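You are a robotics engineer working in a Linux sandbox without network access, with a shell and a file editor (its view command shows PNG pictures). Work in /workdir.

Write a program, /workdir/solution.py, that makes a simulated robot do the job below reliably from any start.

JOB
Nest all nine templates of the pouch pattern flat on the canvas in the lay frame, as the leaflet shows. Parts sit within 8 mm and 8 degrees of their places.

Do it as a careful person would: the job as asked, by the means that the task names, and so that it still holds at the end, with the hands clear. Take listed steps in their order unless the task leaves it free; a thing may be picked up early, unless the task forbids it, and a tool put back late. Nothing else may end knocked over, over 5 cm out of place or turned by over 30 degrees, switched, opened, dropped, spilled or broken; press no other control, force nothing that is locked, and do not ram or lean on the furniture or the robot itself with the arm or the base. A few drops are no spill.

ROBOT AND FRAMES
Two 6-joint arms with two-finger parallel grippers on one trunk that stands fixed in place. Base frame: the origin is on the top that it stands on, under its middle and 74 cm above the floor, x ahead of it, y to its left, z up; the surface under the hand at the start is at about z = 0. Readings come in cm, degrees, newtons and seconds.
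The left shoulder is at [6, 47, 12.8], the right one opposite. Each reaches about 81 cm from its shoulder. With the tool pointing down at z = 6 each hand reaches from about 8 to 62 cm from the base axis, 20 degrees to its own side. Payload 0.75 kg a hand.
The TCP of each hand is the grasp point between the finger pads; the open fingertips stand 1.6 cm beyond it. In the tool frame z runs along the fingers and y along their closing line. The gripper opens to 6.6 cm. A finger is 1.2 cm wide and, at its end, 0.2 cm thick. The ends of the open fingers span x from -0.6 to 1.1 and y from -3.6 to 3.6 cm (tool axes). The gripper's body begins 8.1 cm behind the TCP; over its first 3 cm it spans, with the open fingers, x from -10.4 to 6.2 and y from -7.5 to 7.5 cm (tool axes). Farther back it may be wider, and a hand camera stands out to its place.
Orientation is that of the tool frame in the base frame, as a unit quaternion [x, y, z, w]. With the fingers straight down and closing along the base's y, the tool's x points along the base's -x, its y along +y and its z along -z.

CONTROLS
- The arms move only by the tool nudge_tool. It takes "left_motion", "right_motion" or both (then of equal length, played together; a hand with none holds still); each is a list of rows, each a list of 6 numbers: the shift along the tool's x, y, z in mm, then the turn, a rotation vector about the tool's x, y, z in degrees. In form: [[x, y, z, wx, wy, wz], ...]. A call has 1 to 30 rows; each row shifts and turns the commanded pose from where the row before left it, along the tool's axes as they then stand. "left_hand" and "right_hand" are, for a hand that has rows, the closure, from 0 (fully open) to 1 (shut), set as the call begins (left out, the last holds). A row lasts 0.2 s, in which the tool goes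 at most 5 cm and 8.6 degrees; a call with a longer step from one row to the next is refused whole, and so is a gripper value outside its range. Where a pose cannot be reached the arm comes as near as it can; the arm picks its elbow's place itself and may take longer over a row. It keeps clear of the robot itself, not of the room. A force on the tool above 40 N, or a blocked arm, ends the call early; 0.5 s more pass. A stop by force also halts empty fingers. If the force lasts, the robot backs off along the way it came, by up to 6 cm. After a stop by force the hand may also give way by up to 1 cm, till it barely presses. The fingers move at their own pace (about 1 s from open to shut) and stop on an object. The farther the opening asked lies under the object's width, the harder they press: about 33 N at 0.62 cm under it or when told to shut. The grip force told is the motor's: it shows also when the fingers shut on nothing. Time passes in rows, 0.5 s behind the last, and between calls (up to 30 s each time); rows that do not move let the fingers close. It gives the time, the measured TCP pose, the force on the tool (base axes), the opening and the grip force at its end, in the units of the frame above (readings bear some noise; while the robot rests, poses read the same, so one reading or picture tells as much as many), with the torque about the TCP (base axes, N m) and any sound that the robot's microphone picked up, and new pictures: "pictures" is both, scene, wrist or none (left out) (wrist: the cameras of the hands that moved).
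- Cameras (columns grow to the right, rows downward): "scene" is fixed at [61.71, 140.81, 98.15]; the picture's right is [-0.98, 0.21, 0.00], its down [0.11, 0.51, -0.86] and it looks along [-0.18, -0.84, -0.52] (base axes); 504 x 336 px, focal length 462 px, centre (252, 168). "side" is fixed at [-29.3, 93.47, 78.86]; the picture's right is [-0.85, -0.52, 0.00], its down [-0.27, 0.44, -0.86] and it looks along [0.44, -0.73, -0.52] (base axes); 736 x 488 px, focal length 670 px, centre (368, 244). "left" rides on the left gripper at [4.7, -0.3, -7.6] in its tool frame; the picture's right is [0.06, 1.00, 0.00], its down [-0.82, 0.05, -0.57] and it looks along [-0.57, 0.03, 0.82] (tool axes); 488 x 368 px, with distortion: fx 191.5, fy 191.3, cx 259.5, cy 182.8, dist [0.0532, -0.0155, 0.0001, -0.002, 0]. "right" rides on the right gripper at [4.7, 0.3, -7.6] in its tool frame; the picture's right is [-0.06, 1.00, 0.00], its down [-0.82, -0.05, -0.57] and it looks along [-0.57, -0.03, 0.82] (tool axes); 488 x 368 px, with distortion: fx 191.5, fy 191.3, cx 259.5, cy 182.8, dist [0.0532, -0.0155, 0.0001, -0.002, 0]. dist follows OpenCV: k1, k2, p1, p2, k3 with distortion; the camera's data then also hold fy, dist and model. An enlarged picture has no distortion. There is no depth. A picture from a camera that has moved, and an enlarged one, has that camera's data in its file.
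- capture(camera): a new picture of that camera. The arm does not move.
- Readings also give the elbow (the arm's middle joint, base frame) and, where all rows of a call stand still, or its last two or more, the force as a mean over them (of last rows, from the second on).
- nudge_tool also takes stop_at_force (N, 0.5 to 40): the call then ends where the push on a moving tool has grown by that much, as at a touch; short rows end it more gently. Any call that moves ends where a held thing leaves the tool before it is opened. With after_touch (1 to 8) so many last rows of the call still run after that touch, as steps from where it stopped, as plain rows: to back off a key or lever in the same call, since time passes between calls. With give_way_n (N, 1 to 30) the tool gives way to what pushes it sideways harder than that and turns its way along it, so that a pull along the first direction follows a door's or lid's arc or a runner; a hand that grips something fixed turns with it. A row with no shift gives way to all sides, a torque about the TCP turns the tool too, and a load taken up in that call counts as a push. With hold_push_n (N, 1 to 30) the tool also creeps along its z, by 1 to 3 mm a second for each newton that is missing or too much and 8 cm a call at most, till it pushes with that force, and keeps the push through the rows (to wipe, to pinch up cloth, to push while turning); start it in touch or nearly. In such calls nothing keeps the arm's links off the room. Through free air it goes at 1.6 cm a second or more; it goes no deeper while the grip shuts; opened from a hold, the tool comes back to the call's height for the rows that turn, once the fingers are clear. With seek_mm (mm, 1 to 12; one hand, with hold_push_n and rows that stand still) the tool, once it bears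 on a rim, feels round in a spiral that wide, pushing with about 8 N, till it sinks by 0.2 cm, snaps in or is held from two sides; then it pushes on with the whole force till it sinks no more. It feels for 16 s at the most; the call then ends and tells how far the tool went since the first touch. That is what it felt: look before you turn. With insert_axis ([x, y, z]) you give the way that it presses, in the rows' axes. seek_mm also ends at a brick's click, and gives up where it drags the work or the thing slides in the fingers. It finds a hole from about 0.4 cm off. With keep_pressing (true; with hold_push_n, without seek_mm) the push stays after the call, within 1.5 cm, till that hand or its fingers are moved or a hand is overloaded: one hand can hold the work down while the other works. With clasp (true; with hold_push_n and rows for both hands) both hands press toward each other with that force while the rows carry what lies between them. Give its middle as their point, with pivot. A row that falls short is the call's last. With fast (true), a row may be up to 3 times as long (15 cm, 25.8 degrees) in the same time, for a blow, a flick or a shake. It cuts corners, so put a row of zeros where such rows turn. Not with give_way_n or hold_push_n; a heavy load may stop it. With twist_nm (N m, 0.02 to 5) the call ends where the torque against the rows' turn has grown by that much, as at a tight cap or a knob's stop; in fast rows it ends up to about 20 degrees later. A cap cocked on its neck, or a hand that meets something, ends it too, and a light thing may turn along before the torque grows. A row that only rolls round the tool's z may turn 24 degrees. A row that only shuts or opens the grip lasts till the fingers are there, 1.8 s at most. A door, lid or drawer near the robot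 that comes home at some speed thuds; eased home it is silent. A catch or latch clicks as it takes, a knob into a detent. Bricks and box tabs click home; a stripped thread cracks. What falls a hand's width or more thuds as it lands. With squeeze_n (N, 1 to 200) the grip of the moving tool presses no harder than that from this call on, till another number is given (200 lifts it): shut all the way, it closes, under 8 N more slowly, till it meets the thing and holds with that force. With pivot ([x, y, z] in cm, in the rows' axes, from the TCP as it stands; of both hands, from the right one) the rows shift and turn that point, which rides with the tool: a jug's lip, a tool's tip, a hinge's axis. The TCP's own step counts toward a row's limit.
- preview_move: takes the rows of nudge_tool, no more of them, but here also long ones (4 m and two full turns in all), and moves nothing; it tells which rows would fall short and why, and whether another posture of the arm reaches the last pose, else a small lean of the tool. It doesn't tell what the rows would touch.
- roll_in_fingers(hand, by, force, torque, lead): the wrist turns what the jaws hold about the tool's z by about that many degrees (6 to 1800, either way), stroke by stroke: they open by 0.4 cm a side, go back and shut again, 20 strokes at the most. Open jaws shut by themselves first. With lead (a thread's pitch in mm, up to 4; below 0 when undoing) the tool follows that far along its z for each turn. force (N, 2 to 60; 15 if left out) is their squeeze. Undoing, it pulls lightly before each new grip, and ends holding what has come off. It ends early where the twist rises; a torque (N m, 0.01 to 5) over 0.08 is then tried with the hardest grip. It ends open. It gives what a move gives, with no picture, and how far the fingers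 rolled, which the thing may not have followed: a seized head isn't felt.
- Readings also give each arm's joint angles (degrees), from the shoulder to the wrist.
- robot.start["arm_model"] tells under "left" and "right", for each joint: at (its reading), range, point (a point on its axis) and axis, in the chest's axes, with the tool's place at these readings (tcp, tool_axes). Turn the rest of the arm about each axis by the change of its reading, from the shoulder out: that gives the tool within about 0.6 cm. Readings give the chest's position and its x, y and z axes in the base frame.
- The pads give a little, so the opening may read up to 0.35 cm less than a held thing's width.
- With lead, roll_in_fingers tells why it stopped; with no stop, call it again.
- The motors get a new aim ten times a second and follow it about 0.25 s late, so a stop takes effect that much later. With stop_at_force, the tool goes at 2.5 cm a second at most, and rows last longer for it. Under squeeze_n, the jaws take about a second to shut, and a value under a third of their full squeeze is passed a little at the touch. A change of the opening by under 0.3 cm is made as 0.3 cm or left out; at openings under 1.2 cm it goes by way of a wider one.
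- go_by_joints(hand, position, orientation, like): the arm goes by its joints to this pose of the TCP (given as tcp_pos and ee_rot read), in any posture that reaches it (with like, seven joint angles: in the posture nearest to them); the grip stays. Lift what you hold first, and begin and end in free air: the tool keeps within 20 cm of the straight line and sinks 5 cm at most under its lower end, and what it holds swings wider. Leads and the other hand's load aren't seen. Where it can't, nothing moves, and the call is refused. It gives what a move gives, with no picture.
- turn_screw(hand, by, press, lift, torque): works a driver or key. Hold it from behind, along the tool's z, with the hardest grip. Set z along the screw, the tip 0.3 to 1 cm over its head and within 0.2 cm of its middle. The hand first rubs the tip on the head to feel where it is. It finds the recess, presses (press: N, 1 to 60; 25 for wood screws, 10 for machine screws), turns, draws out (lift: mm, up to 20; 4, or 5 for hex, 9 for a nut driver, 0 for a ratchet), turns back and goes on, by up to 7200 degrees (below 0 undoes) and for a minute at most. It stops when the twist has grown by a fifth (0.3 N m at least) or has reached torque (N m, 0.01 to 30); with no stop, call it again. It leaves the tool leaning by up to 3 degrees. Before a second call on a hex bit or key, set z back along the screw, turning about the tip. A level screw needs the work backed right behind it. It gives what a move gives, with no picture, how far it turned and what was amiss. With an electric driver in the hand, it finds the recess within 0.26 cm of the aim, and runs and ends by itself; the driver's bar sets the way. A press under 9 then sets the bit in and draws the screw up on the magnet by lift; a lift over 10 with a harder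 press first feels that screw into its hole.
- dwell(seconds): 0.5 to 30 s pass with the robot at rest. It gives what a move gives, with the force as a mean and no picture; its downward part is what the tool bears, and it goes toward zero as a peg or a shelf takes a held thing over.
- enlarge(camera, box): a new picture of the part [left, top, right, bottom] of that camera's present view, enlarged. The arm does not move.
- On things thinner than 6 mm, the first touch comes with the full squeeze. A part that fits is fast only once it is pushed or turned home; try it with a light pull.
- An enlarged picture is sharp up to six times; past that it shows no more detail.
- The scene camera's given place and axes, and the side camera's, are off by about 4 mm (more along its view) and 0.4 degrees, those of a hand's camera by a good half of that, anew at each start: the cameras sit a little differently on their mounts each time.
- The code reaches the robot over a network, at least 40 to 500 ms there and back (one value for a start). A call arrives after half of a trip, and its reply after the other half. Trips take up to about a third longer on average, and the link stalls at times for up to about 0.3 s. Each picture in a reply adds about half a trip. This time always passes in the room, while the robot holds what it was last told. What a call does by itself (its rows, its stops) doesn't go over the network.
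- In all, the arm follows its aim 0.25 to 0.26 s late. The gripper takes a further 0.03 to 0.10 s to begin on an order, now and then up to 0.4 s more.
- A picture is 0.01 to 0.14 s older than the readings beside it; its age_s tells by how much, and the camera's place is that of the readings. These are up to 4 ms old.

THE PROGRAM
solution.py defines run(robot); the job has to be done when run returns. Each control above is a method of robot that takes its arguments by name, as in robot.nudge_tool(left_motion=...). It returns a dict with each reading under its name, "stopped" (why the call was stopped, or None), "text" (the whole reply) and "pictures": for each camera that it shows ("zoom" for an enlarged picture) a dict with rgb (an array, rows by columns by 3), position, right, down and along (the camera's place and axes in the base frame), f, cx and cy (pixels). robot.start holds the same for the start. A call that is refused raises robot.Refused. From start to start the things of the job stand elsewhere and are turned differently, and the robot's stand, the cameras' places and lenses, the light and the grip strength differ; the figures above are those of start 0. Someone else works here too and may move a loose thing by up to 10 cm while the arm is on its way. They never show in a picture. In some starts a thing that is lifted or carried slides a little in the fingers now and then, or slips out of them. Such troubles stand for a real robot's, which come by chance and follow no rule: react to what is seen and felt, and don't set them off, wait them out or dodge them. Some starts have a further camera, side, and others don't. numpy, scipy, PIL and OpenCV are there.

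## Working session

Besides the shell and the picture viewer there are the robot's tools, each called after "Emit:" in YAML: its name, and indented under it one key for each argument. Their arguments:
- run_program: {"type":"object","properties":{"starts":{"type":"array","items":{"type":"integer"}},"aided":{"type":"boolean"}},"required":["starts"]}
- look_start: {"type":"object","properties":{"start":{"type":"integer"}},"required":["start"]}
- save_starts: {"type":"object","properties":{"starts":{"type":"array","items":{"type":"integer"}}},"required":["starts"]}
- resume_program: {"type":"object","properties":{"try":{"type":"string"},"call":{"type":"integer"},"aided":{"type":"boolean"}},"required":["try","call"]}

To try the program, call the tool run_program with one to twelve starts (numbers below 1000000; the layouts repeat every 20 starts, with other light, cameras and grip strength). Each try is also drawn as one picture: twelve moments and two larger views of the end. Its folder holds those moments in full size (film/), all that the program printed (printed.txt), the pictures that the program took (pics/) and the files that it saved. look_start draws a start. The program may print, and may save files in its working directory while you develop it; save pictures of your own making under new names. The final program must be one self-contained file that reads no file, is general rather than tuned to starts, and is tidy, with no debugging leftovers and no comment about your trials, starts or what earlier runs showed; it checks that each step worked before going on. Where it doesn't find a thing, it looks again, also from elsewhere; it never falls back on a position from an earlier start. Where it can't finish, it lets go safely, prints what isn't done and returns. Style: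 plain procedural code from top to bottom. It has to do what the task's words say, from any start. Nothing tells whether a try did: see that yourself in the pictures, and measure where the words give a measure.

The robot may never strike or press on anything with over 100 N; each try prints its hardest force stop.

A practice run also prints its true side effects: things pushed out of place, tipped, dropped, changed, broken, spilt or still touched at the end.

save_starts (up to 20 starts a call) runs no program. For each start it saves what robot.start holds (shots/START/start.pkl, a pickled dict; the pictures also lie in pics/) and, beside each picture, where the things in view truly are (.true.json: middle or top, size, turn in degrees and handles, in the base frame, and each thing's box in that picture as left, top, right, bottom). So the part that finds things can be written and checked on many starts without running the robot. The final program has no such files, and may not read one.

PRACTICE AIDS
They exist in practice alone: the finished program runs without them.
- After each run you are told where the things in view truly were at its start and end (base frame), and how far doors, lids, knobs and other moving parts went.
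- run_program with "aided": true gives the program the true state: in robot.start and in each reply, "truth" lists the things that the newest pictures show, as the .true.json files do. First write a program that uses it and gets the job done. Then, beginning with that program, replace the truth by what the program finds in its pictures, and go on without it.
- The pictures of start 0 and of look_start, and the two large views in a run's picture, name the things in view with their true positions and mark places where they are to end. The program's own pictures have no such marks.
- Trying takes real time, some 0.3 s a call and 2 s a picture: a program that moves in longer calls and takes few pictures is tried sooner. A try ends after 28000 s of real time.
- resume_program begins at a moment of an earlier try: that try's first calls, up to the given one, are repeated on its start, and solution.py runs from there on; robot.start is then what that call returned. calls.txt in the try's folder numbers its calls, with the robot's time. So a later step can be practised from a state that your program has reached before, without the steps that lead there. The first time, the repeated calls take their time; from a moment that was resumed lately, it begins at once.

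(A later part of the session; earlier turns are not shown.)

```bash
cd /workdir && cat src/c_*.py src/d_*.py
```

```text
# -------------------------------------------------------------- finding things

CELL = .25
PLATE_COLOUR = (211, 186, 149)
KNOB_COLOUR = {"tab": (91, 92, 96), "gusset": (243, 214, 92), "face": (200, 78, 77), "side": (82, 109, 179),
               "body": (222, 224, 222), "pocket": (248, 166, 192), "sole": (133, 104, 90), "flap": (243, 150, 99)}

KNOB_POINTS = np.array([(x, y, KNOB_TOP) for x in (-.3, 0, .3) for y in (-.3, 0, .3)])


def logs(rgb):
    return np.log(np.add(rgb, 10, dtype=np.float32))


def overhead(view, plane, cells):
    """The points of a square in a plane and their log colours, as if seen from above it."""
    steps = np.arange(-cells, cells + 1) * CELL
    ground = carry(plane, np.stack(np.broadcast_arrays(steps[:, None], steps, 0), -1))
    points = carry(inv(eye(view)), ground)
    image = logs(sample(view["rgb"], project(view, points)))
    image[points[..., 2] < .25 * norm(points, axis=-1)] = np.nan
    return ground, image


def mismatch(difference, leniency):
    """The size of a difference of log colours, with a share of its brightness left out."""
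    return np.nan_to_num(norm(difference - leniency * difference.mean(-1, keepdims=True), axis=-1), nan=9)


def woody(shown, tolerance):
    """Which log colours could be a template's; bright light clips their red and green."""
    expected = np.minimum(logs(PLATE_COLOUR) - logs(PLATE_COLOUR[2]) + shown[..., 2:], logs(255))
    return (mismatch(shown - expected, 1) < tolerance) & (shown[..., 2] < logs(240))


def lit(colour, plate):
    """The log colour to expect of a knob whose template shows with the given log colour."""
    gain = plate - logs(PLATE_COLOUR)
    return np.minimum(logs(colour) + np.where(plate > logs(235), np.maximum(gain, gain[..., 2:]), gain), logs(255))


def knob_spots(view, name):
    """The likeliest places for a template's knob, by its colour amid plate colour."""
    ground, image = overhead(view, shift(38, 0, BOARD + THICKNESS + KNOB_TOP), 260)
    image = cv2.GaussianBlur(image, (5, 5), 1)
    wood = woody(image, .14)
    share = cv2.blur(wood.astype(np.float32), (17, 17))
    surround = cv2.blur(np.where(wood[..., None], image, 0), (17, 17)) / (share[..., None] + 1e-6)
    miss = mismatch(image - lit(KNOB_COLOUR[kind(name)], surround), .6) + np.maximum(.55 - share, 0)
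    miss += 2 * np.maximum(.15 - mismatch(image - surround, .6), 0)
    peaks = (miss == cv2.erode(miss, np.ones((15, 15)))) & (miss < .4)
    return ground[peaks][np.argsort(miss[peaks])[:5]]


def colours(view, name, placed):
    """Log colours just inside a template's edges, and the one on its knob."""
    edges = showing(view, name)[0]
    plate = edges[:, :3] * (1, 1, 0) + .8 * np.cross((0, 0, 1), edges[:, 3:6])
    shown = logs(sample(view["rgb"], project(view, carry(placed, np.vstack([plate, KNOB_POINTS])))[None])[0])
    return shown[:len(plate)], np.median(shown[len(plate):], 0)


def knob_shows(view, name, placed):
    """Whether a lying template's knob shows where a pose in the camera puts it; None if that can't be told."""
    if name == "frame" or name in holder:
        return None
    plate, top = colours(view, name, placed)
    if np.isnan(top).any() or np.isnan(plate).all() or hidden(view, name, carry(placed, KNOB_POINTS)).any():
        return None
    own, bare = mismatch(top - lit([KNOB_COLOUR[kind(name)], PLATE_COLOUR], np.nanmedian(plate, 0)), .6)
    return bool(own < min(.65, bare + .03))


def colours_agree(view, name):
    """Whether plate colour and no other template's knob colour show where a template is thought to be."""
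    plate, top = colours(view, name, seen_from(view, name)[0])
    wood = woody(plate, .2)
    if wood.mean() < .75:
        return False
    choices = lit([KNOB_COLOUR[kind(name)], PLATE_COLOUR, *KNOB_COLOUR.values()], np.median(plate[wood], 0))
    misses = mismatch(top - choices, .6)
    return misses[0] < min(.45, misses.min() + .06)


def likely_poses(view, name, plane, reach):
    """Scores and poses near a plane's origin where a thing's outline best meets edges."""
    edges = EDGES[kind(name)]
    edges = edges[edges[:, 6] == OUTER][::2]
    radius, cells = norm(edges[:, :2], axis=1).max(), int(reach / CELL)
    margin = int(radius / CELL) + 2
    image = overhead(view, plane, cells + margin)[1]
    slopes = np.nan_to_num(np.stack(np.gradient(cv2.GaussianBlur(image.mean(2), (3, 3), .7)), -1))
    slopes /= norm(slopes, axis=2, keepdims=True) + .03
    windows = np.lib.stride_tricks.sliding_window_view(slopes, (2 * cells + 1,) * 2, (0, 1))
    yaws = np.arange(0, 180 if name == "frame" or name in SAME_BOTH_WAYS else 360, 25 / radius)
    inward, scores, offsets = np.cross((0, 0, 1), edges[:, 3:6]), [], []
    for turn in turning(2, yaws * DEG)[:, :2]:
        i, j = np.rint(turn @ edges[:, :3].T / CELL).astype(int) + margin
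        score = np.tensordot(inward @ turn.T, windows[i, j]) / len(edges)
        scores.append(score.max())
        offsets.append(np.subtract(np.unravel_index(score.argmax(), score.shape), cells) * CELL)
    peaks = np.where(scores >= np.max([np.roll(scores, k) for k in range(-3, 4)], 0), scores, 0)
    return [(peaks[i], plane @ shift(*offsets[i], 0, yaws[i])) for i in np.argsort(-peaks)[:3] if peaks[i] > .1]


def perches(view, name, knob):
    """The likeliest poses for a template that has fallen on others, with its knob in the same line of sight."""
    camera, options = eye(view)[:3, 3], []
    for height in np.arange(2.7, 7.5, .8):
        top = knob + (camera - knob) * (height - knob[2]) / (camera[2] - knob[2])
        for tilt in square(30, 10):
            if norm(tilt) < 35:
                options += likely_poses(view, name, screw([*top, *tilt * DEG, 0]) @ shift(z=-KNOB_TOP), 1)
    options = [option for option in options if -.6 < carry(option[1], OUTLINE[kind(name)])[:, 2].min() < 5]
    return [guess for _, guess in sorted(options, key=lambda option: -option[0])[:8]]


def accept(view, name, guesses, prior):
    """Enter a thing in the filter if it fits a picture well near one of the guesses."""
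    results = []
    for guess in guesses:
        believe(name, guess, prior)
        if in_view(view, name) < .6 or not (name == "frame" or colours_agree(view, name)):
            continue
        sight = inv(seen_from(view, name)[0])[:3, 3]
        across = np.c_[np.eye(2), -sight[:2] / sight[2], np.zeros((2, 3))]
        result = fit(view, name, across.T @ across / .3 ** 2 + np.diag([0, 0, 0, 0, 0, (3 * DEG) ** -2]), 2)
        if result:
            results.append((result[0], result[2], guess))
    pose.pop(name, None)
    share, measurement, guess = max(results, key=lambda result: result[0], default=(0, None, None))
    if share > .9:
        believe(name, guess, prior)
        absorb(*measurement)
    return name in pose


def discover(view, name):
    """Search a picture for a thing. A template that was lost may lie at any height and tilt."""
    if name == "frame":
        guesses = [guess for _, guess in likely_poses(view, name, shift(35, 2, RAIL_TOP), 20)]
        if accept(view, name, guesses, spread(3, .02, .05, 15)) and name in last_seen:
            if abs(wrap(yaw_of(pose[name]) - yaw_of(last_seen[name]))) > 90:
                turn_round(name)
        return
    known = [where(other)[:2, 3] for other in things() if other != "frame"]
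    known += [(pose["frame"] @ place_of(twin))[:2, 3] for twin in LAY
              if twin != name and kind(twin) == kind(name) and twin not in pose and "frame" in pose]
    knobs = [knob for knob in knob_spots(view, name) if all(norm(knob[:2] - at) > 2.5 for at in known)]
    guesses = [guess for x, y, z in knobs for _, guess in likely_poses(view, name, shift(x, y, z - KNOB_TOP), 1.25)]
    prior = spread(3, .7, 6, 15) if name in last_seen else spread(3, .05, .1, 15)
    if not accept(view, name, guesses, prior) and name in last_seen:
        accept(view, name, [guess for knob in knobs[:2] for guess in perches(view, name, knob)], prior)


def in_view(view, name):
    """The share of a thing's outline that should show."""
    return np.sum(showing(view, name)[0][:, 6] == OUTER) / np.sum(EDGES[kind(name)][:, 6] == OUTER)


# --------------------------------------------------------------------- moving

SAFE_HEIGHT = 9.5
JOINT_LOW, JOINT_HIGH = np.array([[-170, -90, 6, -171, 4, -171], [170, 80, 160, 171, 124, 171]]) * DEG
SMALLEST_STEP = np.array([.04, .05, .06, .12, .12, .2]) * DEG
# Gripper corners and fingertips in the tool frame.
GRIPPER = np.array([(x, y, -8.1) for x in (-10.4, 6.2) for y in (-7.5, 7.5)] + [(0, 0, -20), (0, 0, 1.6)])
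FINGER_RAIL = np.array([(x, y, -7) for x in (-2.5, 2.5) for y in (-7, 0, 7)])
command, joints = {}, {}
extra_lead = {hand: np.zeros((2, 6)) for hand in HANDS}


def note(reply):
    """Keep the readings, and notice when a template has slipped out."""
    for hand in HANDS:
        matrix = np.eye(4)
        matrix[:3, :3] = Rotation.from_quat(reply[hand + "_ee_rot"]).as_matrix()
        matrix[:3, 3] = reply[hand + "_tcp_pos"]
        drift(hand, reading.get(hand, matrix), matrix)
        reading[hand], opening[hand] = matrix, reply[hand + "_opening"]
        joints[hand] = [float(angle) for angle in reply[hand + "_joint angles"]]
        if held(hand) and opening[hand] < 1.2:
            forget(held(hand))


def jump(robot, hand, *goals):
    """Go by the joints to the first goal that is not refused; after that the commanded pose is known."""
    for goal in goals:
        try:
            note(robot.go_by_joints(hand=hand, position=goal[:3, 3].tolist(), like=joints[hand],
                                    orientation=Rotation.from_matrix(goal[:3, :3]).as_quat().tolist()))
        except robot.Refused:
            continue
        command[hand] = goal
        return
    command[hand] = reading[hand]


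def send(robot, hand, poses, closure=None):
    """Command a hand through poses. If it is stopped, it rises clear."""
    rows = []
    for goal in poses:
        step = unscrew(inv(command[hand]) @ goal)
        count = int(max(norm(step[:3]) / 4.8, norm(step[3:]) / DEG / 8.4)) + 1
        for i in range(count):
            rows.append([*(screw(-i * step / count)[:3, :3] @ step[:3] * 10 / count), *step[3:] / DEG / count])
        command[hand] = goal
    grip = {} if closure is None else {hand + "_hand": closure}
    for start in range(0, len(rows), 30):
        reply = robot.nudge_tool(**{hand + "_motion": np.array(rows[start:start + 30]).tolist()}, **grip)
        note(reply)
        if reply["stopped"] or "out of reach" in reply["text"]:
            if reading[hand][2, 3] < SAFE_HEIGHT:
                note(robot.nudge_tool(**{hand + "_motion": [[*(10 * reading[hand][2, :3]).tolist(), 0, 0, 0]] * 5}))
            jump(robot, hand, reading[hand], shift(z=4) @ reading[hand], parking(hand))
            raise Setback(f"the {hand} hand was stopped: {reply['stopped'] or 'out of reach'}")


def sag(hand, angles):
    """How far each joint comes to rest from its command under gravity."""
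    _, shoulder, elbow, roll, pitch, _ = angles
    slope = shoulder + elbow
    out = np.sin(slope) * np.cos(pitch) + np.cos(slope) * np.sin(pitch) * np.cos(roll)
    rolling = -np.sin(slope) * np.sin(pitch) * np.sin(roll)
    pitching = np.sin(slope) * np.cos(pitch) * np.cos(roll) + np.cos(slope) * np.sin(pitch)
    return np.array([0, .95 * np.sin(shoulder) + .65 * np.sin(slope) + .3 * out, .47,
                     rolling + .17 * SIDE[hand], .4 * pitching, -.2 * SIDE[hand]]) * DEG


def friction(angles):
    """How far each joint trails its command."""
    return np.array([.23, .43 + .5 * abs(np.sin(angles[1])), .38, .15, .12, .3]) * DEG


def follow(robot, hand, goals, closure=None, learn=True):
    """Take the true tool through poses, leading each joint by its sag and friction."""
    aims = np.clip(arm_angles(hand, np.array(goals) @ inv(pose[hand])), JOINT_LOW, JOINT_HIGH)
    mark, sense, rows = arm_angles(hand, reading[hand]), np.zeros(6), []
    for aim in aims:
        moves = abs(aim - mark) > SMALLEST_STEP
        sense, mark = np.where(moves, np.sign(aim - mark), sense), np.where(moves, aim, mark)
        lead = np.choose((sense + 1).astype(int), [extra_lead[hand][0], extra_lead[hand].mean(0), extra_lead[hand][1]])
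        rows.append(mark - sag(hand, mark) + sense * friction(mark) + lead)
    rows += [rows[-1], rows[-1], mark - sag(hand, mark) + extra_lead[hand].mean(0)]
    send(robot, hand, [arm_pose(hand, np.clip(row, JOINT_LOW, JOINT_HIGH)) for row in rows], closure)
    if learn:
        short = np.clip(mark - arm_angles(hand, reading[hand]), -.5 * DEG, .5 * DEG)
        extra_lead[hand] = np.clip(extra_lead[hand] + .35 * short * [sense < 0, sense > 0], -.8 * DEG, .8 * DEG)


def work_fingers(robot, hand, closure):
    """Open or shut the fingers with the arm at ease."""
    angles = arm_angles(hand, reading[hand])
    send(robot, hand, [arm_pose(hand, angles - sag(hand, angles) + extra_lead[hand].mean(0))] * 6, closure)


def line(start, end, pace=1.):
    """Poses along a straight way, about pace cm apart."""
    offset, turn = end[:3, 3] - start[:3, 3], unscrew(inv(start) @ end)[3:]
    count = int(max(norm(offset), norm(turn) / DEG / 2) / pace) + 1
    return [shift(*offset * k / count) @ start @ screw([0, 0, 0, *turn * k / count]) for k in range(1, count + 1)]


def strain(hand, tools):
    """A cost for joints near their limits and a gripper near its arm's foot: below 1 with ease, above 100 out of reach."""
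    places = FINGER_RAIL @ tools[..., :3, :3].swapaxes(-1, -2) + tools[..., None, :3, 3]
    near = (13.2 - norm(places[..., :2] - SHOULDER[hand][:2], axis=-1).min(-1)) / 1.7
    angles = arm_angles(hand, tools) / DEG
    low = ([-100, -30, 48, -130, 35, -135] - angles) / [50, 40, 28, 33, 20, 28]
    high = (angles - [100, 62, 125, 130, 110, 135]) / [50, 15, 27, 33, 11, 28]
    excess = np.maximum(np.c_[np.maximum(low, high), near], 0)
    return (3 * excess ** 2 + 100 * excess * (excess > 1)).sum(-1)


def crowding(tools, points=GRIPPER, known_free=0.):
    """A cost for points of a tool near the post behind the frame or the leaflet leaning beyond it."""
    places = points @ tools[..., :3, :3].swapaxes(-1, -2) + tools[..., None, :3, 3]
    reach = carry(pose["frame"], rectangle(FRAME_OUTER))[:, 0].max() + 2 if "frame" in pose else 0
    ahead = places[..., 0] - .5 * places[..., 2] - max(reach, known_free, 47) + 1.5
    behind = 9 - norm(places[..., :2], axis=-1)
    return np.maximum(np.maximum(ahead, behind).max(-1), 0) ** 2 / 2


def route(hand, start, end, load=np.zeros((0, 3))):
    """The easiest of a few ways across, turning about the vertical as the wrist allows, and its cost."""
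    bearings = [np.degrees(np.arctan2(*(matrix[:2, 3] - SHOULDER[hand][:2])[::-1])) for matrix in (start, end)]
    turn = bearings[1] - bearings[0] + wrap(yaw_of(end) - bearings[1]) - wrap(yaw_of(start) - bearings[0])
    lean = unscrew(inv(start) @ shift(yaw=-turn) @ end)[3:]
    offset = end[:3, 3] - start[:3, 3]
    count = int(max(norm(offset) / 2.2, (abs(turn) + norm(lean) / DEG) / 3.5)) + 2
    share = (1 - np.cos(np.pi * np.arange(1, count + 1) / count)) / 2
    options = []
    for timing in (1, .5, 2):
        for bulge in (0, -5, 5, -10, 10):
            path = np.tile(np.eye(4), (count, 1, 1))
            path[:, :3, :3] = (turning(2, turn * DEG * share ** timing) @ start[:3, :3]
                               @ Rotation.from_rotvec(np.outer(share, lean)).as_matrix())
            path[:, :3, 3] = start[:3, 3] + np.outer(share, offset)
            path[:, 0, 3] += bulge * 4 * share * (1 - share)
            cost = strain(hand, path) + crowding(path, np.vstack([GRIPPER, load]))
            options.append((cost.max() + cost.mean() + abs(bulge) / 50 + (timing != 1) / 10, list(path)))
    return min(options, key=lambda option: option[0])


def load_of(hand):
    """The outline of what a hand holds, in the tool frame."""
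    name = held(hand)
    return carry(pose[name], OUTLINE[kind(name)]) if name else np.zeros((0, 3))


def travel(robot, hand, goal, closure=None):
    """Rise clear of the knobs and go across to a pose that is clear of them too."""
    lowest = carry(tool(hand), load_of(hand))[:, 2].min(initial=np.inf)
    lift = max(SAFE_HEIGHT - tool(hand)[2, 3], SAFE_HEIGHT - 2.5 - lowest, 0)
    start = shift(z=lift) @ tool(hand)
    if lift > 1:
        follow(robot, hand, line(tool(hand), start))
    follow(robot, hand, route(hand, start, goal, load_of(hand))[1], closure)


def parking(hand):
    return pointing(35, 43 * SIDE[hand], 27, -60 * SIDE[hand], 0)


def make_room(robot, hand):
    """Take the other hand out of this one's way."""
    other = HANDS[1 - HANDS.index(hand)]
    if reading[other][1, 3] * SIDE[other] < 36 or reading[other][2, 3] < 18:
        travel(robot, other, parking(other))
```

```bash
cd /workdir && cat src/e_*.py
```

```text
# ------------------------------------------------------------------- planning

LAID = CANVAS + THICKNESS - RAIL_TOP
HOVER = 6.
# Tool poses that take a knob's head between the fingertips, relative to its template.
HEADINGS, PITCHES = np.array([(h, p) for h in range(0, 360, 10) for p in (-23, -15, -8, 0, 8, 16, 24, 31, 38)]).T
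GRASPS = np.array([pointing(0, 0, 1.6, h, p) @ shift(-.2, 0, -.65) for h, p in zip(HEADINGS, PITCHES)])
FLAT = .3
STILL = np.zeros((1, 2))
rests, homes, failures = {}, {}, []


def place_of(name):
    """Where the leaflet wants a template, relative to the frame."""
    x, y, turn, _ = LAY[name]
    return shift(x, y, LAID, turn)


def in_frame(name):
    return inv(pose["frame"]) @ where(name)


def footprint(name, matrix):
    return carry(matrix, OUTLINE[kind(name)]) * (1, 1, 0)


def heights(name):
    """How far the corners of a template are above where they would lie on the canvas."""
    return carry(in_frame(name), OUTLINE[kind(name)])[:, 2] - LAID


def lodgers(name=None):
    """The templates, other than this one, that lie in or on the frame."""
    return [other for other in things() if other not in ("frame", name) and other not in holder
            and (abs(footprint(other, in_frame(other))[:, :2]) < FRAME_OUTER).all(1).any()]


def gaps(name, matrix, shifts, others=None):
    """For each shift of a pose in the frame: the gaps to the rails and to each other template."""
    if others is None:
        others = {other: inv(pose["frame"]) @ there for other, there in whereabouts().items() if other != name}
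    polygon = footprint(name, matrix)
    rails = np.minimum(FRAME_INNER - polygon.max(0)[:2] - shifts, FRAME_INNER + polygon.min(0)[:2] + shifts)
    return np.column_stack([rails] + [gap(polygon, footprint(*other), shifts) for other in others.items()])


def clearance(name):
    return gaps(name, in_frame(name), STILL).min()


def perched():
    """The highest template that lies on another, or in the frame but not flat; None if there is none."""
    if "frame" not in pose:
        return None
    places, names = whereabouts(), [name for name in lodgers() if heights(name).max() > FLAT]
    names += [name for name in LAY if name in pose and name not in holder for other, there in places.items()
              if pose[name][2, 3] > there[2, 3] + .15
              and gap(footprint(name, pose[name]), footprint(other, there), STILL)[0] < -.5]
    return max(names, key=lambda name: pose[name][2, 3], default=None)


def resting_pose(name):
    """A template's place, moved a little toward the rails and earlier templates to leave room for later ones."""
    if name not in rests:
        shifts, polygon = square(.3, .025), footprint(name, place_of(name))
        room = gaps(name, place_of(name), shifts, rests)
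        cost = (100 * np.maximum(.11 - room, 0) ** 2 + np.maximum(.35 - room, 0) ** 2).sum(1) + 3 * (shifts ** 2).sum(1)
        for other in set(LAY) - {name, *rests}:
            room = gap(polygon, footprint(other, place_of(other)), shifts)
            if room[len(room) // 2] < .3:
                cost += 2 * (.8 - room) ** 2
        rests[name] = shift(*shifts[cost.argmin()]) @ place_of(name)
    return rests[name]


def entry_pose(name, rest):
    """Where to lower a template with most room before it slides to rest, and that room."""
    shifts = square(2, .05)
    room = gaps(name, rest, shifts)
    best = np.argmin(np.exp(-room / .2).sum(1) + .05 * norm(shifts, axis=1))
    return shift(*shifts[best]) @ rest, room[best].min()


def grasp_costs(hand, name, matrix):
    """The cost of each grasp on a template that lies at a pose."""
    tools = matrix @ GRASPS
    cost = np.maximum(strain(hand, tools), strain(hand, shift(z=HOVER) @ tools))
    cost += crowding(tools, known_free=matrix[0, 3] + 4) + (PITCHES / 24) ** 4 + (PITCHES / 40) ** 2
    cost += 10 * np.maximum(5 - tools[:, 2, 3] - (tools[:, 2, :3] @ GRIPPER[:4].T).min(1), 0) ** 2
    if name == "gusset":
        cost += 8 * np.cos(HEADINGS * DEG) ** 4
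    return cost


def shunning(hand, name):
    """A cost for grasps like those that have failed."""
    return sum(1.5 * np.exp(-(wrap(HEADINGS - heading) / 35) ** 2) for *key, heading in failures if key == [hand, name])


def blindness(hand, name, matrix):
    """A cost for each grasp by how little the camera would see of the frame and the earlier templates."""
    points, directions = [], []
    for other in ("frame", *(other for other in LAY if LAY[other][3] < LAY[name][3])):
        placed = pose["frame"] if other == "frame" else pose["frame"] @ place_of(other)
        edges = EDGES[kind(other)][EDGES[kind(other)][:, 6] != SEAM]
        points.extend(carry(placed, edges[:, :3]))
        directions.extend(edges[:, 3:6] @ placed[:2, :3].T)
    cameras = matrix @ GRASPS @ mount[hand]
    sight = np.array(points) - cameras[:, None, :3, 3]
    right, down, ahead = np.moveaxis(sight @ cameras[:, :3, :3], -1, 0)
    clear = (abs(right) < 1.1 * ahead) & (down > -.88 * ahead) & (down < .15 * abs(right) - .22 * ahead)
    weights = clear * (sight[..., 2] / norm(sight, axis=-1)) ** 4
    weakest = np.linalg.eigvalsh(np.einsum("gp,pi,pj->gij", weights, directions, directions))[:, 0]
    return 12 / (1 + weakest) ** 1.6


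def laying_costs(name, goal, exactness):
    """For each hand and way round, the cost of each grasp at the end of a move."""
    costs = {}
    for hand in HANDS:
        for turn in (0, 180) if name in SAME_BOTH_WAYS else (0,):
            end = goal @ shift(yaw=turn)
            costs[hand, turn] = grasp_costs(hand, name, end) + shunning(hand, name)
            if exactness:
                costs[hand, turn] += exactness * blindness(hand, name, end)
    return costs


def best_grasp(name, start, costs):
    """Cost, hand, grasp and way round for taking a template from a pose, given the costs of laying it."""
    totals = {key: cost + .5 * grasp_costs(key[0], name, start) for key, cost in costs.items()}
    hand, turn = min(totals, key=lambda key: totals[key].min())
    return totals[hand, turn].min(), hand, GRASPS[totals[hand, turn].argmin()], turn


def free_spots(name):
    """Poses on bare canvas where a template can wait to be taken anew, each with its room."""
    shifts, spots = square(12, 3), []
    for turn in range(0, 360, 30):
        for y in (0, -6.7):
            matrix = shift(0, y, LAID, turn)
            rooms = gaps(name, matrix, shifts).min(1)
            spots += [(shift(*offset) @ matrix, room) for offset, room in zip(shifts, rooms) if room > .2]
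    return spots


def plan(name):
    """Cost, hand, grasp, way round and the spot on the way (if any) for laying a template."""
    costs = laying_costs(name, pose["frame"] @ place_of(name), 1)
    best = *best_grasp(name, pose[name], costs), None
    if best[0] > 4:
        spots = free_spots(name)
        for i in chance.permutation(len(spots))[:80]:
            spot, room = pose["frame"] @ spots[i][0], spots[i][1]
            cost, *how = best_grasp(name, pose[name], laying_costs(name, spot, .08 if room > .7 else .6))
            cost += 2.5 + best_grasp(name, spot, costs)[0]
            if cost < best[0]:
                best = cost, *how, spots[i][0]
    return best


def plan_aside(name):
    """The like for taking a template out of the way, to a free place where one lay at first."""
    options = [(np.inf, None, None, 0, None)]
    others = [footprint(other, there) for other, there in whereabouts().items() if other != name]
    for owner, home in homes.items():
        for turn in (0,) if owner == name else (0, 90, 180, 270):
            spot = home @ shift(yaw=turn)
            if min(gap(footprint(name, spot), other, STILL)[0] for other in others) > (.3 if owner == name else .7):
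                cost, *how = best_grasp(name, pose[name], laying_costs(name, spot, 0))
                options.append((cost + 2 * (owner != name), *how, inv(pose["frame"]) @ spot))
    return min(options, key=lambda option: option[0])


def choose_frame_end():
    """The frame looks the same from both ends; lay the pattern the way that is easier to reach and to see."""
    totals = []
    for _ in range(2):
        turn_round("frame")
        totals.append(0)
        for name in LAY:
            costs = laying_costs(name, pose["frame"] @ place_of(name), 1)
            totals[-1] += min(best_grasp(name, pose[name], costs)[0], 4 + min(map(min, costs.values())))
    if totals[0] < totals[1]:
        turn_round("frame")


def viewpoint(hand, x, y, height):
    """Cost and tool pose for looking at a point on the table."""
    options = np.array([shift(x, y, height, heading) @ pointing(-6 - height * np.tan(pitch * DEG), 0, 0, 0, pitch)
                        for heading in range(0, 360, 15) for pitch in (-8, 0, 8, 16)])
    cost = strain(hand, options) + crowding(options) + 10 * (1 + options[:, 2, 2]) + chance.uniform(0, .3, len(options))
    cost += .5 * np.abs(wrap(yaw_of(options) + 90 * SIDE[hand])) / 90
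    return cost.min(), options[cost.argmin()]
```

```bash
cd /workdir && cat src/f_*.py; cat devwrap.py
```

```text
# -------------------------------------------------------------------- looking

MIDDLE = [[110, 0, 410, 228]]
WIDE = [[50, 0, 460, 310]]
HALVES = [[10, 0, 270, 198], [228, 0, 488, 198]]
# Points on the table to search round: the boards and the frame, then the rest.
SEARCH = [(36, 37), (36, -31), (34, 4), (36, 25), (36, -20), (34, -4), (36, 48), (36, -43), (24, 30), (24, -30),
          (48, 30), (48, -30), (22, 12), (22, -12), (44, 12), (44, -12), (30, 58), (30, -56), (48, 48), (48, -46)]
calibrated, confirmed = set(), set()


def zoom(robot, hand, box):
    return robot.enlarge(camera=hand, box=box)["pictures"]["zoom"]


def measure_all(views, names):
    """Measure things: sure fits first, which narrow the search for the rest. Gives those found and those missing."""
    found, missing = set(), set()
    pairs = sorted(((len(showing(view, name)[0]), i, name) for i, view in enumerate(views) for name in names), reverse=True)
    for final in (False, True):
        for pair in list(pairs):
            _, i, name = pair
            result = fit(views[i], name)
            if result and result[0] >= ((.85 if result[1] else .7) if final else .93):
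                absorb(*result[2])
                found.add(name)
                pairs.remove(pair)
            elif result and final and in_view(views[i], name) > .25:
                missing.add(name)
    return found, missing - found


def agreement(views, name):
    results = [fit(view, name) for view in views]
    return min((result[0] for result in results if result), default=0)


def allow_for_slide(views, name):
    """A held template may creep in the fingers; one that fits much better elsewhere has slid between them."""
    loosen(name, spread(.03, .05, .2, .2))
    before, closing = agreement(views, name), pose[name][1, :3]
    if before < .85:
        sideways = np.cross((0, 0, 1), closing)
        ways = np.array([(*.4 * sideways, 0, 0, 0), (0, 0, .5, 0, 0, 0), (0, 0, 0, 0, 0, 8 * DEG),
                         np.r_[KNOB_TOP * sideways, closing] * 5 * DEG])
        loosen(name, ways.T @ ways)
        if agreement(views, name) < before + .15:
            loosen(name, -ways.T @ ways)


def find(views, names):
    for view in views:
        for name in names:
            if name not in pose:
                discover(view, name)


def look(robot, hand, boxes):
    """Bring the filter up to date from a hand's camera. Gives the things that are where they were."""
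    views = [make_view(hand, zoom(robot, hand, box)) for box in boxes]
    if held(hand):
        allow_for_slide(views, held(hand))
    found, missing = measure_all(views, things())
    if missing - set(holder) and not found - set(holder):
        loosen(hand, spread(.5, .5, 2, 2))
        again, missing = measure_all(views, missing)
        found |= again
    find(views, unknown())
    for covariance in (spread(.3, 0, 0, 4), spread(.3, .2, 4, 5)):
        for name in missing:
            loosen(name, covariance)
        again, missing = measure_all(views, missing)
        found |= again
    for name in missing - set(holder):
        forget(name)
    find(views, [name for name in unknown() if name in missing])
    confirmed.update(name for name in found if any(knob_shows(view, name, seen_from(view, name)[0]) for view in views))
    return found


def search(robot, x, y, height, zoomed=False, hands=HANDS):
    """Look at a point on the table with the hand that sees it best."""
    _, goal, hand = min(((*viewpoint(hand, x, y, height), hand) for hand in hands if not held(hand)),
                        key=lambda option: option[0] - y * SIDE[option[2]] / 100)
    make_room(robot, hand)
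    travel(robot, hand, goal, 0)
    if hand not in calibrated:
        if opening[hand] < 6.3 or not fit_mount(make_view(hand, zoom(robot, hand, MIDDLE[0]), False)):
            return
        calibrated.add(hand)
    look(robot, hand, MIDDLE if height > 26 or zoomed else WIDE)


def survey(robot):
    """Find what is missing: where it was last, then all over. A template that lies on others has to go first."""
    points = [(*last_seen[name][:2, 3], height, zoomed) for height, zoomed in ((22, False), (20, True), (15, True))
              for name in unknown() if name in last_seen]
    points += [(x, y, height if abs(y) > 15 else 23) for height in (29, 20) for x, y in SEARCH]
    for point in points:
        if unknown() and not perched():
            search(robot, *point)


# ------------------------------------------------------------ taking and laying

NARROW, LET_GO = .42, .52
moves, taken_from = [], {}


def misfit(hand, goal):
    """How far (cm) the tool, or a corner of what it holds, is from where the goal puts it."""
    points = load_of(hand) if held(hand) else 3 * np.vstack([np.eye(3)[:2], -np.eye(3)[:2]])
    return norm((carry(tool(hand), points) - carry(goal, points)) * (1, 1, .7), axis=1).max()


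def settle(robot, hand, goal, tolerance, closure=None, learn=True):
    """Go straight to a pose, and correct by the readings till it is reached."""
    for _ in range(4):
        follow(robot, hand, line(tool(hand), goal), closure, learn)
        if misfit(hand, goal) < tolerance:
            return


def approach(robot, hand, name, grasp):
    """Bring the open fingers round a template's knob."""
    planned = pose[name]
    make_room(robot, hand)
    travel(robot, hand, shift(z=HOVER + 2) @ planned @ grasp, 0)
    look(robot, hand, WIDE)
    for lift, tolerance in ((3, .3), (0, .16)):
        for _ in range(4):
            moved = unscrew(inv(planned) @ pose[name])
            if norm(moved[:3]) > 3 or norm(moved[3:]) > 15 * DEG:
                raise Setback(f"the {name} has moved")
            settle(robot, hand, pose[name] @ shift(z=lift) @ grasp, tolerance / 1.5, NARROW)
            found = look(robot, hand, MIDDLE)
            if name in found and misfit(hand, pose[name] @ shift(z=lift) @ grasp) < tolerance:
                break
        if misfit(hand, pose[name] @ shift(z=lift) @ grasp) > 2 * tolerance:
            raise Setback(f"the fingers did not get to the knob of the {name}")


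def grip(robot, hand, name):
    confirmed.clear()
    work_fingers(robot, hand, 1)
    if not 1.35 < opening[hand] < 2:
        work_fingers(robot, hand, NARROW)
        forget(name)
        raise Setback(f"the fingers missed the knob of the {name}")
    taken_from[hand] = pose[name]
    if "frame" in pose and name not in lodgers():
        homes.setdefault(name, pose[name])
    believe(name, inv(tool(hand)) @ pose[name], spread(.12, .1, 1, 1.5))
    holder[name] = hand


def bring(robot, hand, name, target, tolerance, learn=True):
    """Move the held template to a pose in the frame and look. Gives how far off it is."""
    settle(robot, hand, pose["frame"] @ target @ inv(pose[name]), tolerance, learn=learn)
    for other in lodgers(name) if heights(name).min() < .6 else ():
        loosen(other, spread(.04, 0, 0, .3))
    found = look(robot, hand, HALVES)
    if name not in found:
        raise Setback(f"the {name} does not show in the fingers")
    return misfit(hand, pose["frame"] @ target @ inv(pose[name]))


def corner_tolerance(name):
    return .11 + .005 * norm(OUTLINE[kind(name)], axis=1).max()


def lower(robot, hand, name, rest):
    """Carry the held template over and lower it where it has most room."""
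    travel(robot, hand, pose["frame"] @ shift(z=HOVER) @ entry_pose(name, rest)[0] @ inv(pose[name]))
    loosen(name, spread(.05, .05, .7, .7))
    look(robot, hand, WIDE)
    for _ in range(8):
        entry, room = entry_pose(name, rest)
        if room < .05:
            raise Setback(f"there is no room for the {name}")
        off = bring(robot, hand, name, shift(z=1) @ entry, np.clip(room / 3, .08, .2))
        if off > .35 or clearance(name) < min(room / 2.5, .3):
            continue
        bring(robot, hand, name, shift(z=.12) @ entry, corner_tolerance(name), False)
        if is_down(name):
            return
    raise Setback(f"the {name} did not go down")


def is_down(name):
    """Whether a held template is too low to be on a neighbour or a rail, or well clear of them."""
    return clearance(name) > -.1 and heights(name).max() < (.6 if clearance(name) > .4 else .34)


def slide(robot, hand, name, rest):
    """Slide the held template over the canvas to rest, let go, and look at it from above."""
    tolerance = corner_tolerance(name)
    for _ in range(4):
        off = bring(robot, hand, name, shift(z=.06) @ rest, tolerance * .75, False)
        if off < tolerance or min(clearance(name), 1 - off) > .4:
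            break
    if not is_down(name):
        raise Setback(f"the {name} does not lie flat")
    x, y = where(name)[:2, 3]
    laid = shift(x, y, CANVAS + THICKNESS, yaw_of(where(name)))
    work_fingers(robot, hand, LET_GO)
    del holder[name]
    believe(name, laid, spread(.25, .03, .2, 1.5))
    confirmed.clear()
    follow(robot, hand, line(tool(hand), shift(z=HOVER) @ tool(hand)))
    search(robot, *(pose["frame"] @ shift(*rest[:2, 3] * .8))[:2, 3], 15, hands=[hand])


def set_down(robot, hand, name, spot):
    """Put the held template on a spot where nothing else lies, and let go."""
    travel(robot, hand, shift(z=HOVER) @ spot @ inv(pose[name]))
    look(robot, hand, WIDE)
    for lift in (1.5, -.15):
        settle(robot, hand, shift(z=lift) @ spot @ inv(pose[name]), .3, learn=lift > 0)
    work_fingers(robot, hand, LET_GO)
    forget(name)
    follow(robot, hand, line(tool(hand), shift(z=HOVER) @ tool(hand)))


# -------------------------------------------------------------------- the job

def in_place(name):
    if name not in pose or "frame" not in pose or name in holder:
        return False
    off = inv(place_of(name)) @ in_frame(name)
    turn = abs(wrap(2 * yaw_of(off)) / 2 if name in SAME_BOTH_WAYS else yaw_of(off))
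    return norm(off[:2, 3]) < .6 and turn < 5 and heights(name).max() < FLAT


def nearly_home(name):
    """Whether a template lies flat so near its place that it only has to be slid there."""
    off = inv(place_of(name)) @ in_frame(name)
    return norm(off[:2, 3]) < 1.2 and abs(yaw_of(off)) < 10 and heights(name).max() < FLAT


def intruder(name):
    """The template that takes most of the room which another should have, and how much."""
    others, rest = lodgers(name), resting_pose(name)
    ideal = gaps(name, rest, STILL, {other: resting_pose(other) for other in others})[0, 2:]
    taken = np.minimum(ideal, .4) - gaps(name, rest, STILL, {other: in_frame(other) for other in others})[0, 2:]
    return max(zip(taken, others), default=(0, None))[::-1]


def next_move():
    """The template to move next and the plan for it.

    Within the earliest open step, one that has fallen on others goes first, then
    one that waits in the frame, then one that will have to wait there. What is
    in its way goes before it.
    """
    top = perched()
    if unknown():
        return top, plan_aside(top)
    due = [name for name in LAY if not in_place(name)]
    plans = {name: plan(name) for name in due if LAY[name][3] == LAY[due[0]][3]}
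    name = max(plans, key=lambda name: (name == top, name in lodgers(), plans[name][4] is not None and plans[name][0]))
    tight = entry_pose(name, resting_pose(name))[1] < .17
    if top and (top != name or tight):
        return top, plan_aside(top)
    other, taken = intruder(name)
    if tight and taken > .12 and not nearly_home(other):
        return other, plan_aside(other)
    if tight and taken > .12 and moves.count(other) < 4:
        return other, plan(other)
    return name, plans[name]


def lay(robot, hand, name, rest, only_slide):
    """Lay the held template in the frame; after a setback, look round and try once more."""
    try:
        if not only_slide:
            lower(robot, hand, name, rest)
        slide(robot, hand, name, rest)
    except Setback:
        if not held(hand):
            raise
        survey(robot)
        if unknown() or perched():
            raise
        lower(robot, hand, name, rest)
        slide(robot, hand, name, rest)


def move_next(robot):
    name, (cost, hand, grasp, turn, spot) = next_move()
    if cost > 150:
        raise Setback(f"the {name} is out of reach")
    if turn:
        turn_round(name)
        grasp = shift(yaw=turn) @ grasp
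    failures.append((hand, name, yaw_of(grasp)))
    seemed_off = not in_place(name)
    approach(robot, hand, name, grasp)
    if not (seemed_off and in_place(name)):
        only_slide = spot is None and nearly_home(name)
        grip(robot, hand, name)
        moves.append(name)
        if spot is None or (abs(spot[:2, 3]) < FRAME_INNER).all():
            lay(robot, hand, name, resting_pose(name) if spot is None else spot, only_slide)
        else:
            set_down(robot, hand, name, pose["frame"] @ spot)
    failures.pop()


def inspect(robot):
    """Look at each template that has not been seen since a hand last let go."""
    for height in (16, 20):
        for name in LAY:
            if name not in confirmed:
                search(robot, *pose[name][:2, 3], height)


def empty_hands(robot):
    """Put back what a hand still holds, where it took it."""
    for hand in HANDS:
        if held(hand):
            set_down(robot, hand, held(hand), taken_from[hand])


def run(robot):
    for hand in HANDS:
        believe(hand, np.eye(4), spread(.5, .5, 2.5, 3))
        loosen(hand + " arm", np.diag(np.square(np.array([1, .7, 1, 2, 2, 0]) * DEG)))
        mount[hand] = nominal_mount(hand)
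    note(robot.start)
    for hand in HANDS:
        jump(robot, hand, parking(hand), reading[hand])
    for _ in range(45):
        try:
            empty_hands(robot)
            survey(robot)
            if unknown() and not perched():
                break
            if not moves:
                choose_frame_end()
            if all(map(in_place, LAY)):
                inspect(robot)
                if all(map(in_place, LAY)):
                    break
            else:
                move_next(robot)
        except Setback as setback:
            print(setback)
    for _ in range(3):
        try:
            empty_hands(robot)
            for hand in HANDS:
                travel(robot, hand, parking(hand), 0)
            break
        except Setback as setback:
            print(setback)
    undone = [name for name in LAY if not in_place(name)]
    print("Not done: " + ", ".join(undone) if undone else "All nine templates lie in their places.")


# ---- development wrapper
import pickle, time, traceback, builtins
_T=[]; _S=[]; _n=[0]; _t=[0]
def _log(*a): _T.append(f'{_n[0]} {_t[0]:.0f}s '+' '.join(str(x) for x in a))
np.set_printoptions(precision=2,suppress=True,linewidth=250)
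def _nice(T):
    v=unscrew(T); return np.r_[v[:3],v[3:]/DEG]
class _R:
    def __init__(s,r): s.r=r; s.start=r.start; s.Refused=r.Refused
    def __getattr__(s,k):
        def f(**kw):
            _n[0]+=1; r=getattr(s.r,k)(**kw); _t[0]=r.get('t',_t[0])
            if k=='enlarge':
                p=r['pictures']['zoom']
                _S.append(('pic',_n[0],kw,{a:p[a] for a in('f','cx','cy')},pickle.loads(pickle.dumps(dict(pose=dict(pose),joint_offsets=joint_offsets,holder=holder,mount=mount,reading=reading,opening=opening,last_seen=last_seen,doubt=doubt.astype(np.float32)))),r.get('truth')))
            else:
                _S.append(('move',_n[0],{a:b for a,b in r.items() if a not in('pictures','text','truth')},dict(command)))
                if r['stopped'] or 'out of reach' in r['text']: _log('STOP',r['stopped'],r['text'][-260:].replace('\n','; '))
            return r
        return f
def _wrap(name,before=None,after=None):
    f=globals()[name]
    def g(*a,**k):
        b=before(*a,**k) if before else None
        r=f(*a,**k)
        if after: after(b,r,*a,**k)
        return r
    globals()[name]=g
_fits=[]
_wrap('fit',after=lambda b,r,v,n,*a: r and not a and _fits.append(f'{n[:2]}{n[-1] if n[-1] in "12" else ""}{r[0]*100:.0f}'+'w'*int(r[1])))
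def _alook(b,r,robot,h,boxes):
    _log('  look',h[0],'d',_nice(inv(b)@pose[h]),*_fits); _fits.clear()
_wrap('look',lambda robot,h,boxes:pose[h].copy(),_alook)
_wrap('discover',lambda v,n:time.process_time(),lambda b,r,v,n: (n in pose or time.process_time()-b>2) and _log('found' if n in pose else 'notfound',n,n in pose and _nice(pose[n]),f'{time.process_time()-b:.0f}s'))
_wrap('forget',lambda n:_log('FORGET',n))
_wrap('search',lambda robot,*a,**k:_log('search',np.array(a[:3])))
_wrap('approach',lambda robot,h,n,g:_log('PICK',h,n,'pitch',round(np.degrees(np.arcsin(np.clip(-g[2,0],-1,1)))),'head',round(yaw_of(g))))
_wrap('grip',after=lambda b,r,robot,h,n:_log('  held',opening[h]))
_wrap('lower',lambda robot,h,n,s:_log('LOWER',n,'' if s is rests.get(n) else 'aside'))
_wrap('set_down',lambda robot,h,n,s:_log('SETDOWN',n))
_wrap('slide',lambda robot,h,n,s:_log('SLIDE',n),lambda b,r,robot,h,n,s:n in pose and 'frame' in pose and _log('  LAID',n,_nice(inv(s)@in_frame(n))))
_wrap('settle',lambda *a,**k:_n[0],lambda b,r,robot,h,g,tol,*a,**k:_log('  settle',_n[0]-b,f'{misfit(h,g):.2f}/{tol:.2f}'))
_wrap('bring',after=lambda b,r,robot,h,n,t,*a,**k:_log(f'  bring z{t[2,3]-LAID:.2f} off {r:.2f}',_nice(inv(t)@in_frame(n)),f'gap {gaps(n,in_frame(n),np.zeros((1,2))).min():.2f} h {heights(n).min():.2f} {heights(n).max():.2f}'))
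_P=[]
def print(*a):
    _log('PRINT',*a); _P.append(str(a))
    if _P.count(str(a))<3: builtins.print(*a)
    if _P.count(str(a))>4: raise RuntimeError('repeated setback')
_run=run
def run(robot):
    try: _run(_R(robot))
    except Exception: _log(traceback.format_exc()); builtins.print(traceback.format_exc()[-200:])
    finally:
        for n in LAY:
            if n in pose and 'frame' in pose: _log('END',n,_nice(inv(place_of(n))@in_frame(n)))
        open('trace.txt','w').write('\n'.join(_T)+'\n'); pickle.dump(_S,open('log.pkl','wb'))
```

```bash
cd /workdir && cat devdrop2.py t37.py t43.py chk.py tr.sh seg.sh; ls runs | tail -30
```

```text
# ---- development: forced drops onto knobs, and a frame that is elsewhere than believed
_send=send; _D={'n':0,'rng':None,'seen':set(),'fr':None}
def send(robot,hand,poses,closure=None):
    import sys
    if _D['rng'] is None:
        _D['rng']=np.random.default_rng(int(abs(sum(robot.start['left_joint angles'])*1000+robot.start['right_tcp_pos'][0]*100))+_SEED); _D['fr']=_D['rng'].integers(1,_FR)
    g=_D['rng']; name=held(hand); callers=[sys._getframe(i).f_code.co_name for i in range(1,4)]
    across=name and 'travel' in callers and norm(poses[-1][:2,3]-reading[hand][:2,3])>8
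    if across and _D['n']<_MAXD and name not in _D['seen']:
        ks=[k for k,P in enumerate(poses) if k and any(beyond(footprint(name,P@pose[hand]@pose[name]),pose[o][:3,3])<0 for o in LAY if o!=name and o in pose)]
        if ks and g.random()<_PA:
            _D['n']+=1; _D['seen'].add(name); k=g.choice(ks)
            _send(robot,hand,poses[:k+1],closure)
            _log('PRINT DROP',name,_nice(where(name))[:3])
            robot.nudge_tool(**{hand+'_motion':[[0]*6]*3,hand+'_hand':.6})
            note(robot.nudge_tool(**{hand+'_motion':[[0]*6]*6,hand+'_hand':1}))
            raise Setback(f'forced drop of {name}')
    _send(robot,hand,poses,closure)
_grip=grip
def grip(robot,hand,name):
    _grip(robot,hand,name); g=_D['rng']
    if len(moves)+1==_D['fr'] and 'frame' in pose:
        a=g.uniform(0,6.3); r=g.uniform(2,7); c=pose['frame'][:2,3]; M=shift(*(c+[-abs(r*np.cos(a)),r*np.sin(a)]),0,g.uniform(-12,12))@shift(*-c)
        for n in lodgers()+['frame']: pose[n]=M@pose[n]
        _log('PRINT FRAME SHIFT',round(r,1))
# replay whole runs through the present look(); prints normalised innovations and trouble
exec(open('dev.py').read())
class Rob:
    def __init__(s,run,L): s.run,s.L=run,L
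    def enlarge(s,camera,box): s.n+=1; return {'pictures':{'zoom':picture(s.run,s.L[s.n])}}
def replay(run,upto=9999,verbose=False):
    L=load(run); reset(); reading.clear(); R=Rob(run,L); n=0; out=[]; Z=[]; fits=[]; f0=fit
    def ff(v,nm,*a):
        r=f0(v,nm,*a)
        if r and not a: fits.append(f'{nm[:2]}{r[0]*100:.0f}'+'w'*int(r[1]))
        return r
    globals()['fit']=ff; last={}; cal=set()
    while n<min(upto,max(L)):
        n+=1; e=L[n]
        if e[0]=='move':
            for k in list(holder):
                if e[2][holder[k]+'_opening']>2.4 and L.get(n+1,(0,0,{}))[2].get(holder[k]+'_opening',9)>2.4:
                    W=where(k); del holder[k]
                    if 'frame' in pose and k in lodgers(): believe(k,shift(*W[:2,3],CANVAS+THICKNESS,yaw_of(W)),spread(.25,.03,.2,1.5))
                    else: del pose[k]; last_seen[k]=W
            note(e[2])
            for h in HANDS:
                if 1.35<opening[h]<2 and not held(h):
                    k=min((k for k in LAY if k in pose),key=lambda k:norm(where(k)[:2,3]-tool(h)[:2,3]))
                    believe(k,inv(tool(h))@pose[k],spread(.12,.1,1,1.5)); holder[k]=h
            continue
        h=e[2]['camera']
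        if h not in cal: fit_mount(make_view(h,picture(run,e),False)); cal.add(h); continue
        boxes=HALVES if e[2]['box']==HALVES[0] else [e[2]['box']]; R.n=n-1; n+=len(boxes)-1
        b=pose[h].copy(); before=set(pose); found=look(R,h,boxes)
        lost=before-set(pose)
        d=nice(inv(b)@pose[h]); way=norm(reading[h][:3,3]-last.get(h,0)); last[h]=reading[h][:3,3]; Z.append((way,*d))
        s=f'{n} {h[0]} {d} '+' '.join(fits)+(f' LOST {lost}' if lost else '')
        if held(h) and 'frame' in pose and boxes is HALVES: s+=f' h {heights(held(h)).min():.2f} {heights(held(h)).max():.2f}'
        if verbose or lost or abs(d[:3]).max()>.6 or abs(d[3:]).max()>2: out.append(s)
        fits.clear()
    globals()['fit']=f0; Z=np.array(Z)
    return '\n'.join([run]+out+[f'big {np.sqrt((Z[Z[:,0]>12,1:]**2).mean(0))} small {np.sqrt((Z[Z[:,0]<12,1:]**2).mean(0))}',*(str(joint_offsets[h]/DEG) for h in HANDS)])
if __name__=='__main__':
    import multiprocessing as mp
    A=[('runs/'+a.split(':')[0],*map(int,a.split(':')[1:])) for a in sys.argv[1:]]
    with mp.Pool(2) as p:
        for s in p.starmap(replay,A): print(s)
# replay aided runs; error of the held template relative to the frame against the truth
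exec(open('t37.py').read().split("if __name__")[0].replace("if 'frame' in pose and k in lodgers():","if 'frame' in pose and k in lodgers() and W[2,3]<4:").replace("        fits.clear()\n","        fits.clear()\n        if held(h) and boxes is HALVES and 'frame' in pose: ERR.append(err(L[n],held(h),n))\n"))
ERR=[]; FR=[None]
def err(e,name,n):
    T=e[5] or []; f=[x for x in T if x['name']=='lay frame']; t=[x for x in T if x['name'].startswith(kind(name))]
    if f: FR[0]=f[0]
    if not t or not FR[0]: return (n,name,np.full(3,np.nan))
    o=OUTLINE[kind(name)]; c=np.r_[(o.max(0)+o.min(0))[:2]/2,.95]; est=carry(where(name),c[None])[0]-pose['frame'][:3,3]
    t=min(t,key=lambda t:norm(t['centre'][:2]-where(name)[:2,3])); F=shift(*FR[0]['centre'][:2],1.8,FR[0]['yaw'])
    est=carry(in_frame(name),c[None])[0]; tr=carry(inv(F),np.array([t['centre']]))[0]
    if tr[:2]@est[:2]<0: tr=tr*(-1,-1,1)
    return (n,name,est-tr)
def one(a):
    ERR.clear(); s=replay(*a); return s,list(ERR)
if __name__=='__main__':
    import multiprocessing as mp
    A=[('runs/'+a.split(':')[0],*map(int,a.split(':')[1:])) for a in sys.argv[1:]]; al=[]
    with mp.Pool(2) as p:
        for a,(s,E) in zip(A,p.map(one,A,1)):
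            print(a[0][5:],'|'.join(l[:90] for l in s.split('\n') if 'LOST' in l)); al+=E
            print('  ',' '.join(f'{k[:2]}{k[-1] if k[-1] in "12" else ""}:{np.nanmean([e[2][2] for e in E if e[1]==k]):.2f}' for k in LAY if any(e[1]==k for e in E)))
    for k in LAY:
        X=np.array([e[2] for e in al if e[1]==k])
        if len(X): print(k,len(X),'mean',np.nanmean(X,0),'rms',np.sqrt(np.nanmean(X**2,0)),'max',np.nanmax(abs(X),0))
# stdin lines: start: frame x y yaw; gusset; tab; side; face; body; side; flap; sole; pocket (x y yaw each)
import sys,numpy as np
P=[(-2.9,8.1,0),(12.1-.03,8.1,0),None,(-5.6,1.4,0),(5.2,1.4,0),None,(-9.5,-6.7,0),(2,-6.7,0),(11.5,-6.7,0)]
S=[(-12.53,1.4,0),(12.53,1.4,180)]; N='gusset tab side face body side flap sole pocket'.split()
for line in sys.stdin:
    if ':' not in line: continue
    k,r=line.split(':'); v=np.array(r.replace(';',' ').split(),float).reshape(10,3); best=None
    for fl in (0,180):
        a=np.radians(v[0,2]+fl); R=np.array([[np.cos(a),np.sin(a)],[-np.sin(a),np.cos(a)]]); E=[]
        for n,p,t in zip(N,P,v[1:]):
            xy=R@(t[:2]-v[0,:2]); p=p or S[int(xy[0]>0)]; m=180 if n in('gusset','sole') else 360
            E.append((np.hypot(*(xy-p[:2])),abs((t[2]-v[0,2]-fl-p[2]+m/2)%m-m/2)))
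        E=np.array(E)
        if best is None or E[:,0].max()<best[:,0].max(): best=E
    print(k,'worst %.1f mm (%s), %.0f deg'%(best[:,0].max()*10,N[best[:,0].argmax()],best[:,1].max()))
#!/bin/sh
# brief trace of runs
for r in "$@"; do echo "== $r"; grep "PICK\|PRINT\|FORGET\|SETD\|STOP\|Error" $r/trace.txt | sed 's/ [0-9]*s / /; s/PICK left/L/; s/PICK right/R/; s/ pitch /:/; s/ head .*//; s/FORGET/-/; s/PRINT/!/' | cut -c1-110 | tr '\n' ';'; echo; done
#!/bin/sh
awk -v a=$2 -v b=$3 '$1>=a && $1<=b' runs/$1/trace.txt | grep -v "found${4:+\|$4}" | sed 's/ [0-9]*s / /; s/  */ /g; s/\b0\././g' | cut -c1-130
014_start2
014_start3
014_start4
014_start8
015_start11
015_start17
015_start30
015_start32
015_start33
015_start36
015_start38
015_start39
015_start6
015_start7
015_start9
016_start0
016_start1
016_start10
016_start2
016_start3
016_start4
016_start5
016_start8
017_start11
017_start12
017_start13
017_start14
017_start15
017_start18
017_start19
```

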